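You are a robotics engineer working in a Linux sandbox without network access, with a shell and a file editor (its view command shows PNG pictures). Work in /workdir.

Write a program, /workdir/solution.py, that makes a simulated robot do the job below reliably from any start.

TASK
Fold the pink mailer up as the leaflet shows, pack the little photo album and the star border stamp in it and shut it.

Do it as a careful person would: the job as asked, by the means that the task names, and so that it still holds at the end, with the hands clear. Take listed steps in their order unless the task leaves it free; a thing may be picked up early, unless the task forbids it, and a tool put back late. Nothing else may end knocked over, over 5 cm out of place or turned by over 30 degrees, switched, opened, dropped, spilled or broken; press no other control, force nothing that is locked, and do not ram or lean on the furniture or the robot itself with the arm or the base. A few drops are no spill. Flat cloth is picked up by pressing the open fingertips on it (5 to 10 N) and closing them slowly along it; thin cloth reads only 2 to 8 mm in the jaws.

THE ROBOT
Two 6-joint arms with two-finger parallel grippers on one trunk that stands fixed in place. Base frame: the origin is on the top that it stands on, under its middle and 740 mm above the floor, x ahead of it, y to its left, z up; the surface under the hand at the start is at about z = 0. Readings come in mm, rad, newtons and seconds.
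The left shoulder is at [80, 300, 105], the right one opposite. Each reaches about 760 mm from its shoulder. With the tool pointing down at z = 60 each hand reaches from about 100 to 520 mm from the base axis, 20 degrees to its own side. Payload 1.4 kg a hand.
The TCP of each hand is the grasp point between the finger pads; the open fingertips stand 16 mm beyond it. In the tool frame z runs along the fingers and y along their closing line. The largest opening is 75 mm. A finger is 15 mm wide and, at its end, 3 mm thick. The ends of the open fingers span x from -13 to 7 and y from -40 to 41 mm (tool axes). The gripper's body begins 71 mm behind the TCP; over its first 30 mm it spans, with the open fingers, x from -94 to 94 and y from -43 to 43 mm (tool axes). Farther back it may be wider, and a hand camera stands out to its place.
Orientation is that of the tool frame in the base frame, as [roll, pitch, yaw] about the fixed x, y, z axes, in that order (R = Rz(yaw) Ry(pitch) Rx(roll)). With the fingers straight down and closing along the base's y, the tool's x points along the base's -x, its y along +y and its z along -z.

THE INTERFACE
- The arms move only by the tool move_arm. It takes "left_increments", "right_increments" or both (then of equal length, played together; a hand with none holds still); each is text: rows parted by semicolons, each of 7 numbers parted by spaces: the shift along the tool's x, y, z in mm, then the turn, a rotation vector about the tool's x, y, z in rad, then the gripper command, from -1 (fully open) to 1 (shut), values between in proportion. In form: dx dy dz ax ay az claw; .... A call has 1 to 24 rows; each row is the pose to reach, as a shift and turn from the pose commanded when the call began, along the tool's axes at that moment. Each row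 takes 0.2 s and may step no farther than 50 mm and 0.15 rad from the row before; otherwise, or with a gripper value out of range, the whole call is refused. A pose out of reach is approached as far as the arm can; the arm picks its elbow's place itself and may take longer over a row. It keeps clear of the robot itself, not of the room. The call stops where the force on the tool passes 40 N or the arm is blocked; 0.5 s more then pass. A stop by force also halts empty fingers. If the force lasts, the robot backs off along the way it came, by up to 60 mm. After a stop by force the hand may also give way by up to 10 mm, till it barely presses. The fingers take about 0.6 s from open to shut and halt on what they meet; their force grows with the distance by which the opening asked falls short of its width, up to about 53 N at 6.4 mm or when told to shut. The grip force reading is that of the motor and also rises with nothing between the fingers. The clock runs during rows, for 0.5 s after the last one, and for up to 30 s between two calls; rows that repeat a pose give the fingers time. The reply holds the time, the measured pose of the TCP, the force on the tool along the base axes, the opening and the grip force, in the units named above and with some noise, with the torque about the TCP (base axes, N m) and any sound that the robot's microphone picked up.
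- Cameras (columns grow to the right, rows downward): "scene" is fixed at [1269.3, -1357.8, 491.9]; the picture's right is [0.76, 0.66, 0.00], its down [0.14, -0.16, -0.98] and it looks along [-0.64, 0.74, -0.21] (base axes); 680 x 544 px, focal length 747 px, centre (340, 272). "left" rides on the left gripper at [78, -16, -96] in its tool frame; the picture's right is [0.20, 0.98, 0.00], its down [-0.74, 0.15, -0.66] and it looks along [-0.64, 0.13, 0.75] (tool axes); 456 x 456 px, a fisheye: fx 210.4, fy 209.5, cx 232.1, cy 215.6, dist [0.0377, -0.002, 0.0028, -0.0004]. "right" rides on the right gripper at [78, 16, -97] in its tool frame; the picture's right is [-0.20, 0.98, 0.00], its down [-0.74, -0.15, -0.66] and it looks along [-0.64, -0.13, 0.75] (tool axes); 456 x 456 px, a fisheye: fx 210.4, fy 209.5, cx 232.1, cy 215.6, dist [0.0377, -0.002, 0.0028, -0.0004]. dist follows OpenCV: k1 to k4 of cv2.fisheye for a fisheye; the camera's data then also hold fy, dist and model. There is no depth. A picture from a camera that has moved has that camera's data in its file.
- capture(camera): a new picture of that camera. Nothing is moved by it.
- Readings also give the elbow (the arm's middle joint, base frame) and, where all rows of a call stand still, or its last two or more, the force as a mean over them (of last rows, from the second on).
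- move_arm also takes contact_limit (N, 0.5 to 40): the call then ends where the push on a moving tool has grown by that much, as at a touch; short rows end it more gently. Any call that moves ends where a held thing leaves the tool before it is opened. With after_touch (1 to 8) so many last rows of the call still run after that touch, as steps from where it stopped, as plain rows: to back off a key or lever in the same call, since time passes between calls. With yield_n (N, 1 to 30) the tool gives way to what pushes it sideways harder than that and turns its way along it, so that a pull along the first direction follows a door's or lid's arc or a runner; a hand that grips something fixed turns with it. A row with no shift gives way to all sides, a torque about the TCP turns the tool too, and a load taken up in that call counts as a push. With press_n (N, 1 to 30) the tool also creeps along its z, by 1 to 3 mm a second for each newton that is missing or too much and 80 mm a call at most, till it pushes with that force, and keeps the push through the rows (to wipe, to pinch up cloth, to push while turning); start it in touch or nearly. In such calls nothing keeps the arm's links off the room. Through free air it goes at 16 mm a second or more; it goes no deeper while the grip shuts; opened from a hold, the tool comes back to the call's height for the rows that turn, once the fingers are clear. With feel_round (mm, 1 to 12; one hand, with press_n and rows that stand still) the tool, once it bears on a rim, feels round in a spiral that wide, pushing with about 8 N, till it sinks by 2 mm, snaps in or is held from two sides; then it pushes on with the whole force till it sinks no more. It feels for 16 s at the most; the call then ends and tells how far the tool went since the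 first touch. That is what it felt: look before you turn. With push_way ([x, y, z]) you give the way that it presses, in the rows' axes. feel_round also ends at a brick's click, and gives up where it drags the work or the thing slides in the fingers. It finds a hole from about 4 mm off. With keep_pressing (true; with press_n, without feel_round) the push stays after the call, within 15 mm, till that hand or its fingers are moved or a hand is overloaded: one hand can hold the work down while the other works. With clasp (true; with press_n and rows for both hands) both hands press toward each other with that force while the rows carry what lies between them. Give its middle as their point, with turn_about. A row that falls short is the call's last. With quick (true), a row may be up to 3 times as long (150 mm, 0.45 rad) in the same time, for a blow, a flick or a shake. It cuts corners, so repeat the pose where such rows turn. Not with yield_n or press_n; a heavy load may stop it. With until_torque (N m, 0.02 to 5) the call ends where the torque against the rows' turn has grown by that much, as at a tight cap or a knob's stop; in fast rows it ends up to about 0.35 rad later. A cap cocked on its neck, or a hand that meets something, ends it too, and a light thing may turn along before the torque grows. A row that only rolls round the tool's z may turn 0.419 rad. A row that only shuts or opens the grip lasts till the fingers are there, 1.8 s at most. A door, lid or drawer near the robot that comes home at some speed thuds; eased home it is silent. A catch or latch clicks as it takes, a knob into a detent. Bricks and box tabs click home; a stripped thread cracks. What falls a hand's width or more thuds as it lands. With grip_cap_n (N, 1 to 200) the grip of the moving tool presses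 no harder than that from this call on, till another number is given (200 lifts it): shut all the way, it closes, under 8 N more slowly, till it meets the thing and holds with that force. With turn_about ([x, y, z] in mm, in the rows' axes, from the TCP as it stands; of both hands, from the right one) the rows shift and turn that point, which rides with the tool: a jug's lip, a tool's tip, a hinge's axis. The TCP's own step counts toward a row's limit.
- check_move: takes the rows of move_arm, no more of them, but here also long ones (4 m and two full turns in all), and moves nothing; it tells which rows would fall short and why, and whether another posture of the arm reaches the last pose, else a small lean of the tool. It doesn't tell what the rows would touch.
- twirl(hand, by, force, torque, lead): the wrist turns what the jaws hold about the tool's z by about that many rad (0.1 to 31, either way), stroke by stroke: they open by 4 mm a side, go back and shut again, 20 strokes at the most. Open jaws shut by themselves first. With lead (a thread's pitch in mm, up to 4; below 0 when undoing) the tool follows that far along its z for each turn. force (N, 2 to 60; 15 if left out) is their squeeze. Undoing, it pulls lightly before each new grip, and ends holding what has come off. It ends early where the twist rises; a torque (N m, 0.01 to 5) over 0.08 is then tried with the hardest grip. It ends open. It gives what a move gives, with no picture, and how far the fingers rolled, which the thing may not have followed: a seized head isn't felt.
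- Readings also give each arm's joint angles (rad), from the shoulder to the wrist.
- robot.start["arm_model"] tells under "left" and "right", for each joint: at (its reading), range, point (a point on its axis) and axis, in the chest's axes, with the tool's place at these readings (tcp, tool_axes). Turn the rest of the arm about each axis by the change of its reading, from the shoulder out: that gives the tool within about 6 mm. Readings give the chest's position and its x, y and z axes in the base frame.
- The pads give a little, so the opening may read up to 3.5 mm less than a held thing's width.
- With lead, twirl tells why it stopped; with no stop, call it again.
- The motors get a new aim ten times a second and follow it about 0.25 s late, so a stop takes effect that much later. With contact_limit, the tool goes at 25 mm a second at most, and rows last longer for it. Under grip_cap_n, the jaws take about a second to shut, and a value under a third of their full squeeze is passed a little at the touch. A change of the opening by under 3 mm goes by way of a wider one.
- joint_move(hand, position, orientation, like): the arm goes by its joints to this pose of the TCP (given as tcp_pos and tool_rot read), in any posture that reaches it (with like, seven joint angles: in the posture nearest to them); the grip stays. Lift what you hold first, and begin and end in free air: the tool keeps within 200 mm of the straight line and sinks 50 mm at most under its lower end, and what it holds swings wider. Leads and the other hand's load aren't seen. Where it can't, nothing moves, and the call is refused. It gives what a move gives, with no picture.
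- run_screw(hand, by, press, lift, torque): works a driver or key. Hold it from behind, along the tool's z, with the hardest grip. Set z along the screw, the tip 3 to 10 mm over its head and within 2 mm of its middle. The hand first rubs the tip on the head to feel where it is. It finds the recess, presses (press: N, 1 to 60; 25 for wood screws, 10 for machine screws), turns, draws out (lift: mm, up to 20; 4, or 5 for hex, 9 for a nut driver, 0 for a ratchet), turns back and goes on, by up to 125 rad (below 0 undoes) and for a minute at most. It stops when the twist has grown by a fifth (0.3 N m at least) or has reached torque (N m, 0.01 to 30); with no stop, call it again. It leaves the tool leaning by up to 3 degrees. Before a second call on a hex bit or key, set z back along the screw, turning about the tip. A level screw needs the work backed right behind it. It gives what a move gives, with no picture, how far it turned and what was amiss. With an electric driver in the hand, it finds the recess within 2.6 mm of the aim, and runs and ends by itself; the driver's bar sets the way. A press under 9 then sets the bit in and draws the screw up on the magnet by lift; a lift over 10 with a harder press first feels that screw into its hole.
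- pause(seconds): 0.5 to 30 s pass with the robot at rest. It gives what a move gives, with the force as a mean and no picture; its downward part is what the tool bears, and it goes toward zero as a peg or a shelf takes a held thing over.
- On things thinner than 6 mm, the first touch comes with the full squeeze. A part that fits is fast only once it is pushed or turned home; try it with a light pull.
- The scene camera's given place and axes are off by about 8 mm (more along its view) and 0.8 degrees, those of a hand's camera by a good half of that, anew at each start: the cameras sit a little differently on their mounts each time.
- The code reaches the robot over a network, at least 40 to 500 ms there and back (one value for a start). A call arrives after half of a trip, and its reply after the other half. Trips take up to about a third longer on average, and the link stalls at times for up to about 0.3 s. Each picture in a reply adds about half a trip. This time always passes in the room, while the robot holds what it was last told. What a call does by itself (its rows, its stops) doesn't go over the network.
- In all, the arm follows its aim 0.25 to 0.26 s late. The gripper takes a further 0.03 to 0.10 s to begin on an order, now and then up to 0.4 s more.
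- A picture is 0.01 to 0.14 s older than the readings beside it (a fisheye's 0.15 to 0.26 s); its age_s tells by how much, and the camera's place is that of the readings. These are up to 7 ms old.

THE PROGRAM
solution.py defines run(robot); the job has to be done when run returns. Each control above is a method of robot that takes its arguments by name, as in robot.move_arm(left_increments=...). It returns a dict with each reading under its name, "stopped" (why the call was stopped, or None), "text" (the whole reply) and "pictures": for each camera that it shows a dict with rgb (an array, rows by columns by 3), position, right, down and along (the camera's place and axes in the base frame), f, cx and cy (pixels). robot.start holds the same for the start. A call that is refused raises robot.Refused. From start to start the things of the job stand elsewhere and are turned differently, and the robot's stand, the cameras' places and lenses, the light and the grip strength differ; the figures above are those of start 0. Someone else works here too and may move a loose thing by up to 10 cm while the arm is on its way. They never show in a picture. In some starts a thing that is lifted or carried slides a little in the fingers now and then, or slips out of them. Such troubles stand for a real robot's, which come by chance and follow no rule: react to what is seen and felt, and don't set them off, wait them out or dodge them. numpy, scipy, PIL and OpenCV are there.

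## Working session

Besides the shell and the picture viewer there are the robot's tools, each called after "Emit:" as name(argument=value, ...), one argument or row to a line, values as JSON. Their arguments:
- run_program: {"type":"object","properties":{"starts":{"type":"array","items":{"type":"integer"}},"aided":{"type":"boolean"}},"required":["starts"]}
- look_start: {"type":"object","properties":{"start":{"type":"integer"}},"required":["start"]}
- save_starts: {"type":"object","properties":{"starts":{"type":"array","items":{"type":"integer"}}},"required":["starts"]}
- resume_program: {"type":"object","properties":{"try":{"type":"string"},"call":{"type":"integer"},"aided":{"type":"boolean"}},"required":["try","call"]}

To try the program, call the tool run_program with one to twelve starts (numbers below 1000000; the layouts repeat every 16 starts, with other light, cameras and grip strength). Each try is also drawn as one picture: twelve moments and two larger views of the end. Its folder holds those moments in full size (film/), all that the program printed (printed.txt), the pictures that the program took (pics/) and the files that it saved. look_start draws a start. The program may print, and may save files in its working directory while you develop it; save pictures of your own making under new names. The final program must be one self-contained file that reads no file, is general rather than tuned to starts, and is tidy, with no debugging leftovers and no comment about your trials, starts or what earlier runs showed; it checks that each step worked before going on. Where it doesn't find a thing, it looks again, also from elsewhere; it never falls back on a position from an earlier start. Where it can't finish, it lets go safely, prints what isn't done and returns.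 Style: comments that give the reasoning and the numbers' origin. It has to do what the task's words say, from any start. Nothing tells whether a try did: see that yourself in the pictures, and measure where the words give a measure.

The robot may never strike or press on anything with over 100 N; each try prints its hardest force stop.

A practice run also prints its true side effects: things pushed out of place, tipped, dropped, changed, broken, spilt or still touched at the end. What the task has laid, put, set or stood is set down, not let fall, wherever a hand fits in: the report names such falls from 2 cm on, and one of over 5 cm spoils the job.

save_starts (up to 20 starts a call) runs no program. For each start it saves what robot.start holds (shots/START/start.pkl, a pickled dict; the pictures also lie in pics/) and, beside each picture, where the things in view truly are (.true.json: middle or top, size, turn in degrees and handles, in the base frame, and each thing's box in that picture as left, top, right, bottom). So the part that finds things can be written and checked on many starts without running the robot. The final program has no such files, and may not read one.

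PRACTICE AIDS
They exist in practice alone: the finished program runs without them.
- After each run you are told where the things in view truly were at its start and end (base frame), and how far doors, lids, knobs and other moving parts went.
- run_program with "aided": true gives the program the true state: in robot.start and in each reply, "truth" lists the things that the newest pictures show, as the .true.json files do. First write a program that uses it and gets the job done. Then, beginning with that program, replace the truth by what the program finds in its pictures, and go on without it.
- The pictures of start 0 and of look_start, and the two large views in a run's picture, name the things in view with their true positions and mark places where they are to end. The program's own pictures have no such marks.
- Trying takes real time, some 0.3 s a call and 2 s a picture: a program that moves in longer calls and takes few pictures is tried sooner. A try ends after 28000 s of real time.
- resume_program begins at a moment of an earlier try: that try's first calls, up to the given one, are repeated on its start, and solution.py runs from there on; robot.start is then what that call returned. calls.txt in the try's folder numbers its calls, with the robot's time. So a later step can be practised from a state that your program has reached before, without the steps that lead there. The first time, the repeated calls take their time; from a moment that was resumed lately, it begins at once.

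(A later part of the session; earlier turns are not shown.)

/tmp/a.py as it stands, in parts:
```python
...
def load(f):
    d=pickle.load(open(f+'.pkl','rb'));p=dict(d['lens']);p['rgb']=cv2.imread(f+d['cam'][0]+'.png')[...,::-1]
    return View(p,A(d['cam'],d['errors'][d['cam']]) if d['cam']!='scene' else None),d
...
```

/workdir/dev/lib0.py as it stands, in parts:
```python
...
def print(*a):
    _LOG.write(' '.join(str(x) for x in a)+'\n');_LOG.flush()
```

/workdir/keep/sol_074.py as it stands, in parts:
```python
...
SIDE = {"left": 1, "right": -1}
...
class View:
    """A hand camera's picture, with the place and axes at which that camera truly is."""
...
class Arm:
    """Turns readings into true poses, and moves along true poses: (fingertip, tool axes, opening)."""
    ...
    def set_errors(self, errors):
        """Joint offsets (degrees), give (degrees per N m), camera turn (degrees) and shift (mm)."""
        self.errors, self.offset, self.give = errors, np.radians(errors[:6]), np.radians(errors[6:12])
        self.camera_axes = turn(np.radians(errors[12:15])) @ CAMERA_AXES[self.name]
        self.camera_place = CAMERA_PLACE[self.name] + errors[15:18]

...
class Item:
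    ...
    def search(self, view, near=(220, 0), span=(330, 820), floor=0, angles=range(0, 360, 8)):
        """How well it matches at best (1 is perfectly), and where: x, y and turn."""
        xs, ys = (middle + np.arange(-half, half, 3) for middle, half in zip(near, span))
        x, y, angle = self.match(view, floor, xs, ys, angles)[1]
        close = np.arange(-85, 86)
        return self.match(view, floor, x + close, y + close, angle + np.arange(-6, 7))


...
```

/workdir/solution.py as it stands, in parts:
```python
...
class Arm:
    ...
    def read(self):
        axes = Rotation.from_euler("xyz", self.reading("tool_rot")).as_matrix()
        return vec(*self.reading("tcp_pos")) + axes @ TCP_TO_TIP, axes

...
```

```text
truly, parts that move: pink mailer right inner wall turns from 90 (shut) to 0 (open) degrees: 0 at the start, -0.1 to 112.7 on the way, 90.9 at the end; pink mailer right wall top turns from 90 (shut) to 0 (open) degrees: 0 at the start, -0.3 to 99 on the way, 88.4 at the end; pink mailer right outer wall turns from 90 (shut) to 0 (open) degrees: -0 at the start, -0 to 90.4 on the way, 89.6 at the end; pink mailer right front ear turns from 90 (shut) to 0 (open) degrees: -0 at the start, -0 to 149.1 on the way, 89.5 at the end; pink mailer right back ear turns from 90 (shut) to 0 (open) degrees: 0 at the start, -27.8 to 146.3 on the way, 89.5 at the end; pink mailer right lid wing turns from 90 (shut) to 0 (open) degrees: 0 at the start, 0 to 157.9 on the way, 93.8 at the end; pink mailer left inner wall turns from 90 (shut) to 0 (open) degrees: 0 at the start, 0 to 110.2 on the way, 87.9 at the end; pink mailer front wall turns from 90 (shut) to 0 (open) degrees: 0 at the start, -4.7 to 107.6 on the way, 87.7 at the end
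The mailer is folded, packed and shut.

start 6057: the program ran to its end; ended at 852 s after 460 calls; force stops 0; side effects: none; picture: runs/075_start6057/film.png
truly, at the start (base frame, mm): pink mailer middle [245.0, 202.0, 2.0], turned 128.0 degrees; little photo album middle [215.0, -214.0, 10.0], turned -5.0 degrees; pink mailer inside top [242.0, 199.0, 3.0], turned 128.0 degrees; star border stamp middle [284.0, 495.0, 11.0], turned -146.0 degrees; pink mailer right inner wall middle [129.0, 352.0, 2.0], turned to 0.0 degrees (shut 90.0, open 0.0); pink mailer right wall top middle [150.0, 325.0, 2.0], turned to 0.0 degrees (shut 90.0, open 0.0); pink mailer right front ear middle [246.0, 342.0, 2.0], turned to -0.0 degrees (shut 90.0, open 0.0); pink mailer right outer wall middle [172.0, 297.0, 2.0], turned to -0.0 degrees (shut 90.0, open 0.0); pink mailer right back ear middle [109.0, 236.0, 2.0], turned to 0.0 degrees (shut 90.0, open 0.0); pink mailer front wall middle [314.0, 255.0, 2.0], turned to 0.0 degrees (shut 90.0, open 0.0); pink mailer left inner wall middle [360.0, 52.0, 2.0], turned to 0.0 degrees (shut 90.0, open 0.0); pink mailer left wall top middle [339.0, 79.0, 2.0], turned to 0.0 degrees (shut 90.0, open 0.0); pink mailer right lid wing middle [45.0, 175.0, 2.0], turned to 0.0 degrees (shut 90.0, open 0.0); pink mailer left lid wing middle [167.0, 16.0, 2.0], turned to 0.0 degrees (shut 90.0, open 0.0); pink mailer left back ear middle [243.0, 62.0, 2.0], turned to 0.0 degrees (shut 90.0, open 0.0); pink mailer back wall middle [175.0, 148.0, 2.0], turned to -0.0 degrees (shut 90.0, open 0.0)
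truly, at the end (base frame, mm): pink mailer middle [264.0, 2.0, 2.0], turned 72.0 degrees; little photo album middle [262.0, 4.0, 13.0], turned 71.0 degrees; star border stamp middle [262.0, -2.0, 34.0], turned 72.0 degrees; pink mailer right wall top middle [291.0, 83.0, 64.0], turned to 93.3 degrees (shut 90.0, open 0.0); pink mailer right outer wall middle [292.0, 87.0, 33.0], turned to 89.6 degrees (shut 90.0, open 0.0); pink mailer left wall top middle [238.0, -79.0, 65.0], turned to 88.2 degrees (shut 90.0, open 0.0); pink mailer left front ear middle [269.0, -89.0, 33.0], turned to 89.5 degrees (shut 90.0, open 0.0); pink mailer right inner wall middle [289.0, 80.0, 33.0], turned to 86.0 degrees (shut 90.0, open 0.0); pink mailer right lid wing middle [287.0, 75.0, 39.0], turned to 93.1 degrees (shut 90.0, open 0.0); pink mailer left outer wall middle [237.0, -82.0, 33.0], turned to 89.6 degrees (shut 90.0, open 0.0); pink mailer left inner wall middle [239.0, -75.0, 34.0], turned to 91.2 degrees (shut 90.0, open 0.0); pink mailer left lid wing middle [240.0, -69.0, 39.0], turned to 94.5 degrees (shut 90.0, open 0.0); pink mailer lid middle [264.0, 2.0, 62.0], turned to 91.2 degrees (shut 90.0, open 0.0); pink mailer front wall middle [319.0, -16.0, 33.0], turned to 87.6 degrees (shut 90.0, open 0.0); pink mailer tuck flap middle [315.0, -14.0, 32.0], turned to 88.4 degrees (shut 90.0, open 0.0); pink mailer back wall middle [211.0, 20.0, 33.0], turned to 91.2 degrees (shut 90.0, open 0.0)
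truly, parts that move: pink mailer right inner wall turns from 90 (shut) to 0 (open) degrees: 0 at the start, 0 to 108 on the way, 86 at the end; pink mailer right wall top turns from 90 (shut) to 0 (open) degrees: 0 at the start, -0.4 to 99.2 on the way, 93.3 at the end; pink mailer right front ear turns from 90 (shut) to 0 (open) degrees: -0 at the start, -0 to 149.5 on the way, 89.5 at the end; pink mailer right outer wall turns from 90 (shut) to 0 (open) degrees: -0 at the start, -0 to 90.4 on the way, 89.6 at the end; pink mailer right back ear turns from 90 (shut) to 0 (open) degrees: 0 at the start, -35.8 to 151.8 on the way, 89.5 at the end; pink mailer front wall turns from 90 (shut) to 0 (open) degrees: 0 at the start, -4.6 to 107.5 on the way, 87.6 at the end; pink mailer left inner wall turns from 90 (shut) to 0 (open) degrees: 0 at the start, 0 to 114.5 on the way, 91.2 at the end; pink mailer left wall top turns from 90 (shut) to 0 (open) degrees: 0 at the start, -0.1 to 99.3 on the way, 88.2 at the end
The mailer is folded, packed and shut.
```

```bash
cd /workdir && cmp solution.py runs/075_start78/solution.py && cmp solution.py keep/sol_074.py && echo same
python3 - <<'EOF'
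import cv2,glob,numpy as np
ims=[]
for s in (76,77,78,79,80,89,1004,2013,3022,4031,5040,6057):
    f=sorted(glob.glob(f'runs/075_start{s}/film/11_*.png'))[0]
    im=cv2.imread(f);b,g,r=[im[...,k].astype(float) for k in range(3)]
    m=((r-1.7*g+0.7*b)>0.2*(r+g+b)/3+3).astype(np.uint8)
    n,l,st,c=cv2.connectedComponentsWithStats(m);k=1+st[1:,4].argmax();x,y=c[k].astype(int)
    im=cv2.copyMakeBorder(im,90,90,90,90,0)[y:y+160,x+10:x+170];im=cv2.resize(im,(250,250),interpolation=cv2.INTER_CUBIC);cv2.putText(im,str(s),(5,20),0,.7,(0,255,255),2);ims.append(im)
cv2.imwrite('/tmp/ends.png',np.vstack([np.hstack(ims[:6]),np.hstack(ims[6:])]))
for r in ('074_start67','074_start71','075_start78','075_start89','075_start80'):
    L=[l.split() for l in open(f'runs/{r}/calls.txt')]
    out=[];n=0
    for l in L:
        if l[3]=='move_arm': n+=1;continue
        out.append('%s%s%s'%('m%d '%n if n else '',l[3][0],l[0]));n=0
    print(r,' '.join(o for o in out if 38<int(o.split()[-1][1:])<125 or int(o.split()[-1][1:])>325).replace('m1 ','').replace('m2 ',''),'\n')
EOF
ls runs/074_start67/pics | tail -5; ls runs/074_start67/pics | wc -l
```

```text
same
074_start67 m13 j52 j54 c56 c57 c59 c60 c61 m19 c81 m3 c85 m10 c96 m11 c108 c110 c112 c114 c116 c118 c120 c122 c124 m5 c327 p330 m3 p334 m3 c338 c340 m7 c348 m21 c370 c373 c375 c377 c378 c380 m11 c392 m6 c399 m3 c403 c405 c408 c409 c411 m11 c423 m7 c431 m3 c435 m3 c439 p442 m4 c447 c449 m3 c453 p456 m4 c461 c464 m3 c468 m4 p473 c476 m5 p482 m3 j486 j488 c489 c491 

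074_start71 c39 m9 c49 m9 c59 c61 c63 c65 c67 c69 c71 c73 c75 c77 c79 c81 c83 c85 m5 c91 m3 c95 c97 c99 c101 c103 c105 c107 c109 c111 c113 c115 c117 c119 c326 c327 c329 m11 c341 c344 c345 m9 c355 c358 c359 c361 m12 c374 m7 c382 m3 c386 c389 c390 c392 c393 c395 m13 j409 c410 m3 j414 c416 c419 c420 c422 c423 c425 m12 c438 m8 c447 m3 c451 m3 c455 p458 m4 c463 c465 m3 c469 p472 m4 c477 c480 m3 c484 m4 p489 c492 m5 p498 m3 j502 j504 c505 c507 

075_start78 c39 m23 c63 m3 c67 m10 c78 m9 c88 m9 c98 c100 c102 c104 c106 c108 c110 c112 c114 c116 c118 c120 c122 c124 m15 c330 c332 m5 c338 p341 m3 p345 m3 c349 c351 m7 c359 m15 c375 c378 c381 c382 c384 c385 c387 m11 c399 m8 c408 m3 c412 m3 c416 c417 c419 c420 c422 m10 c433 m3 c437 c438 m8 c447 c449 c450 c452 m11 c464 m7 c472 m3 c476 m3 c480 p483 m4 c488 c490 m3 c494 p497 m4 c502 c505 m3 c509 m4 p514 c517 m5 p523 m3 j527 j529 c530 c532 

075_start89 c39 m21 c61 m3 c65 m9 c75 m9 c85 c87 c89 c91 c93 c95 c97 c99 c101 c103 c105 c107 c109 c111 m5 c117 m3 c121 c123 m15 c334 c337 c339 c341 c342 c344 m11 c356 m9 c366 m3 c370 c372 c374 c375 c376 m12 c389 m3 c393 c394 m9 c404 c406 c407 c409 m11 c421 m8 c430 m3 c434 m3 c438 p441 m4 c446 c448 m3 c452 p455 m4 c460 c463 m3 c467 m4 p472 c475 m5 p481 m3 j485 j487 c488 c490 

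075_start80 c39 c40 c41 c42 c43 c44 c45 c46 c48 m17 c66 m9 c76 c79 c81 c83 c85 c87 c89 c91 c93 c95 c97 c99 c101 c103 m6 c110 m3 c114 c116 c118 c120 c122 c124 c328 c329 c331 m10 c342 m7 c350 m3 c354 c356 c358 c359 c361 m11 c373 m8 c382 m3 c386 m3 c390 p393 m4 c398 c400 m3 c404 p407 m4 c412 c415 m3 c419 m4 p424 c427 m5 p433 m3 j437 j439 c440 c442 

532_right.png
546_right.json
546_right.png
548_right.json
548_right.png
196
```

View /tmp/ends.png

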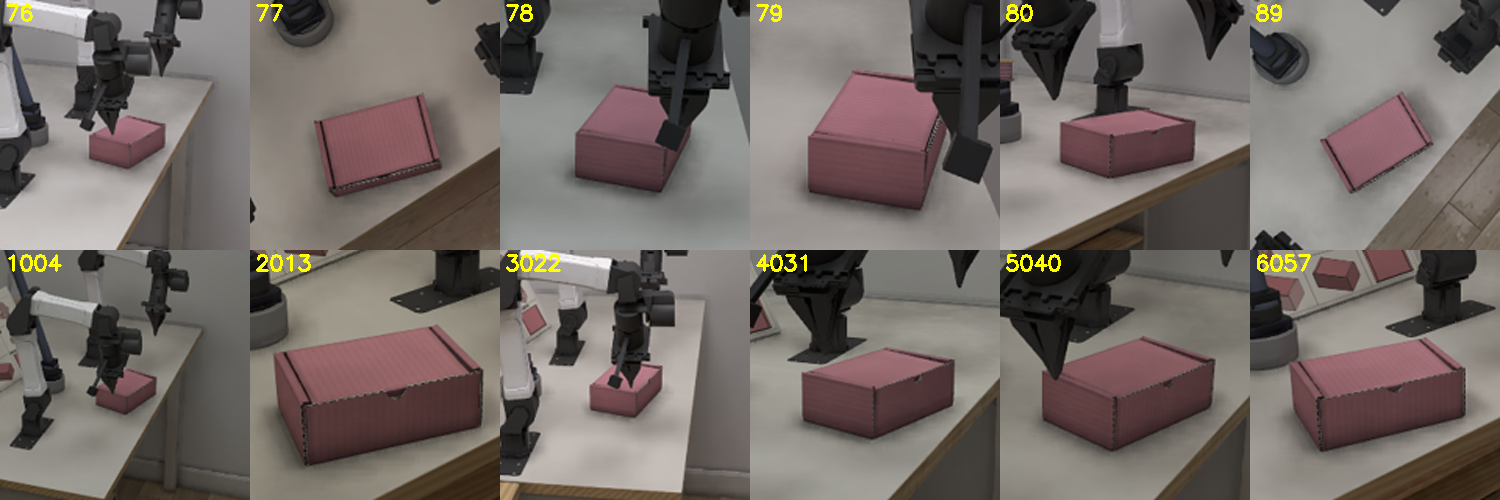

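```bash
cd /workdir && python3 - <<'EOF'
import cv2,glob,json,numpy as np,types
import importlib.util
sp=importlib.util.spec_from_file_location('s','keep/sol_074.py');S=importlib.util.module_from_spec(sp);sp.loader.exec_module(S)
def arm(n):
    a=S.Arm.__new__(S.Arm);a.name=n;a.side=S.SIDE[n];a.set_errors(np.zeros(18));return a
rows=[]
for r,item,before,after in (('074_start67',S.ALBUM,38,56),('074_start71',S.ALBUM,329,344),('074_start71',S.STAMP,395,419),('075_start78',S.STAMP,422,437),('075_start89',S.STAMP,376,393)):
    caps=[int(l.split()[0]) for l in open(f'runs/{r}/calls.txt') if 'capture' in l]
    pics=sorted(p for p in glob.glob(f'runs/{r}/pics/*.png') if '/000_' not in p)
    print(r,len(caps),len(pics))
    i=max(k for k,c in enumerate(caps) if c<=before);ims=[]
    for k in range(i,i+4):
        p=pics[k];d=json.load(open(p[:-3]+'json'));d['rgb']=cv2.imread(p)[...,::-1]
        try:
            sc,pl=item.search(S.View(d,arm(p[:-4].split('_')[-1])));print('  ',caps[k],p[-14:],item.name,'%.2f'%sc,pl.round())
        except Exception as e: print('  ',repr(e),list(d))
        ims.append(cv2.resize(cv2.imread(p),(260,260)))
    rows.append(np.vstack(ims[:3]))
cv2.imwrite('/tmp/tr.png',np.hstack(rows))
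EOF
rm -rf keep/__pycache__
```

```text
074_start67 95 95
   38 /050_right.png album 0.76 [ 242. -259.   30.]
   56 /073_right.png album 0.76 [ 245. -272.   11.]
   59 /077_right.png album 0.82 [ 246. -277.   11.]
   61 /079_right.png album 0.82 [ 246. -277.   11.]
074_start71 101 101
   329 /376_right.png album 0.81 [ 193. -388.  261.]
   341 /388_right.png album 0.36 [326. 606.  89.]
   344 /391_right.png album 0.83 [ 246. -407.  251.]
   358 /406_right.png album 0.76 [ 256. -370.  252.]
074_start71 101 101
   395 s/444_left.png stamp 0.88 [193. 405. 274.]
   410 /460_right.png stamp 0.41 [338. 629. 264.]
   416 s/466_left.png stamp 0.40 [383.  20.  93.]
   419 s/469_left.png stamp 0.88 [196. 396. 274.]
075_start78 102 102
   422 s/475_left.png stamp 0.76 [161. 494. 178.]
   433 s/486_left.png stamp 0.39 [425. -35.  89.]
   437 s/490_left.png stamp 0.68 [204. 569.   9.]
   449 s/503_left.png stamp 0.80 [215. 460. 190.]
075_start89 96 96
   376 s/425_left.png stamp 0.84 [282. 499.  39.]
   389 s/439_left.png stamp 0.43 [386.  53.  95.]
   393 s/443_left.png stamp 0.58 [271. 604.  41.]
   406 s/457_left.png stamp 0.84 [282. 483. 223.]
```

View /tmp/tr.png

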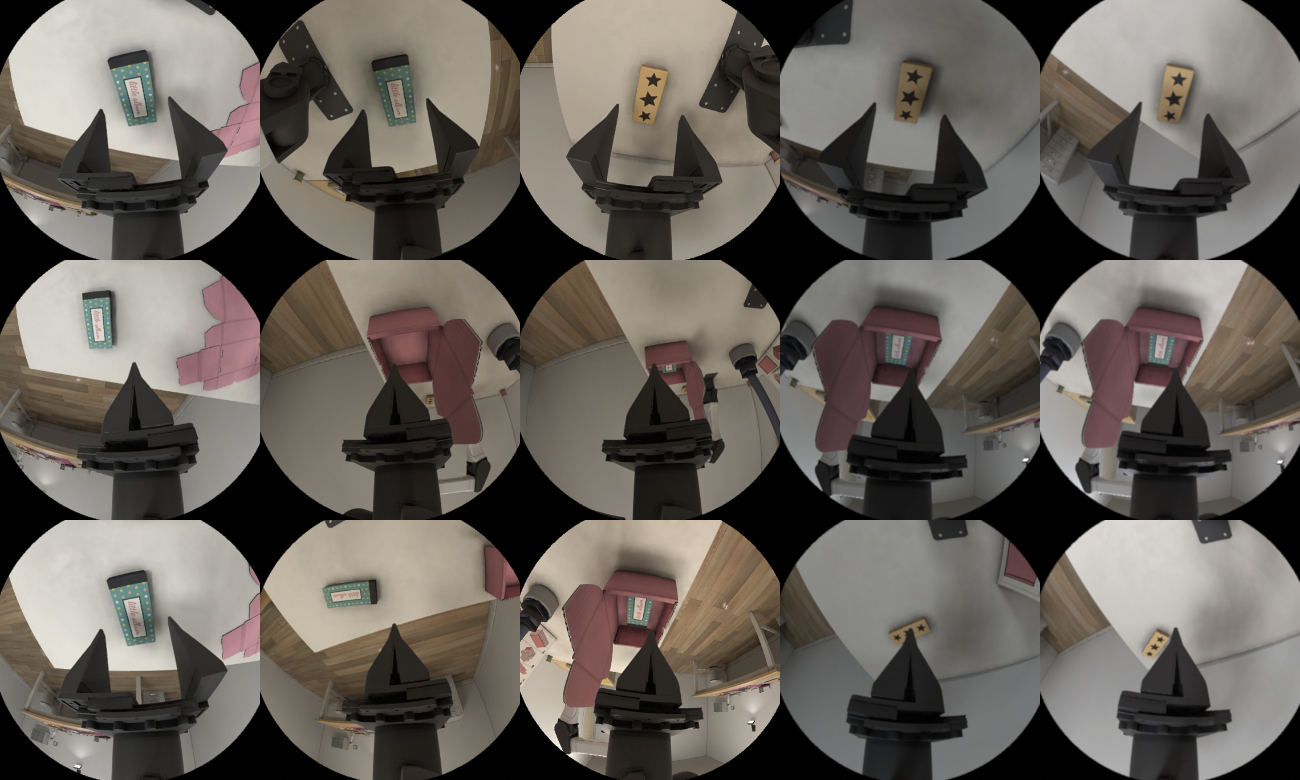

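```bash
cd /workdir && cmp solution.py runs/075_start6057/solution.py && echo "final file = the one run"; grep -n -i -E "truth|open\(|pickle|imwrite|imread|\.load\(|debug|trial|todo|earlier|start [0-9]|print\(|sleep" solution.py; awk 'length>120' solution.py | wc -l
python3 - <<'EOF'
import ast,re
s=open('/workdir/solution.py').read();t=ast.parse(s)
names=[n.name for n in ast.walk(t) if isinstance(n,(ast.FunctionDef,ast.ClassDef))]+[x.id for n in t.body if isinstance(n,ast.Assign) for tg in n.targets for x in ast.walk(tg) if isinstance(x,ast.Name)]
print('unused:',[n for n in names if len(re.findall(r'\b'+n+r'\b',s))<2 and n!='run'])
EOF
```

```text
final file = the one run
1727:            print("Trouble: %s." % failure)
1741:            print("Stopped, as %s. Not done: %s." % (failure, "; ".join(step[0] for step in steps)))
1744:    print("The mailer is folded, packed and shut.")
0
unused: []
```

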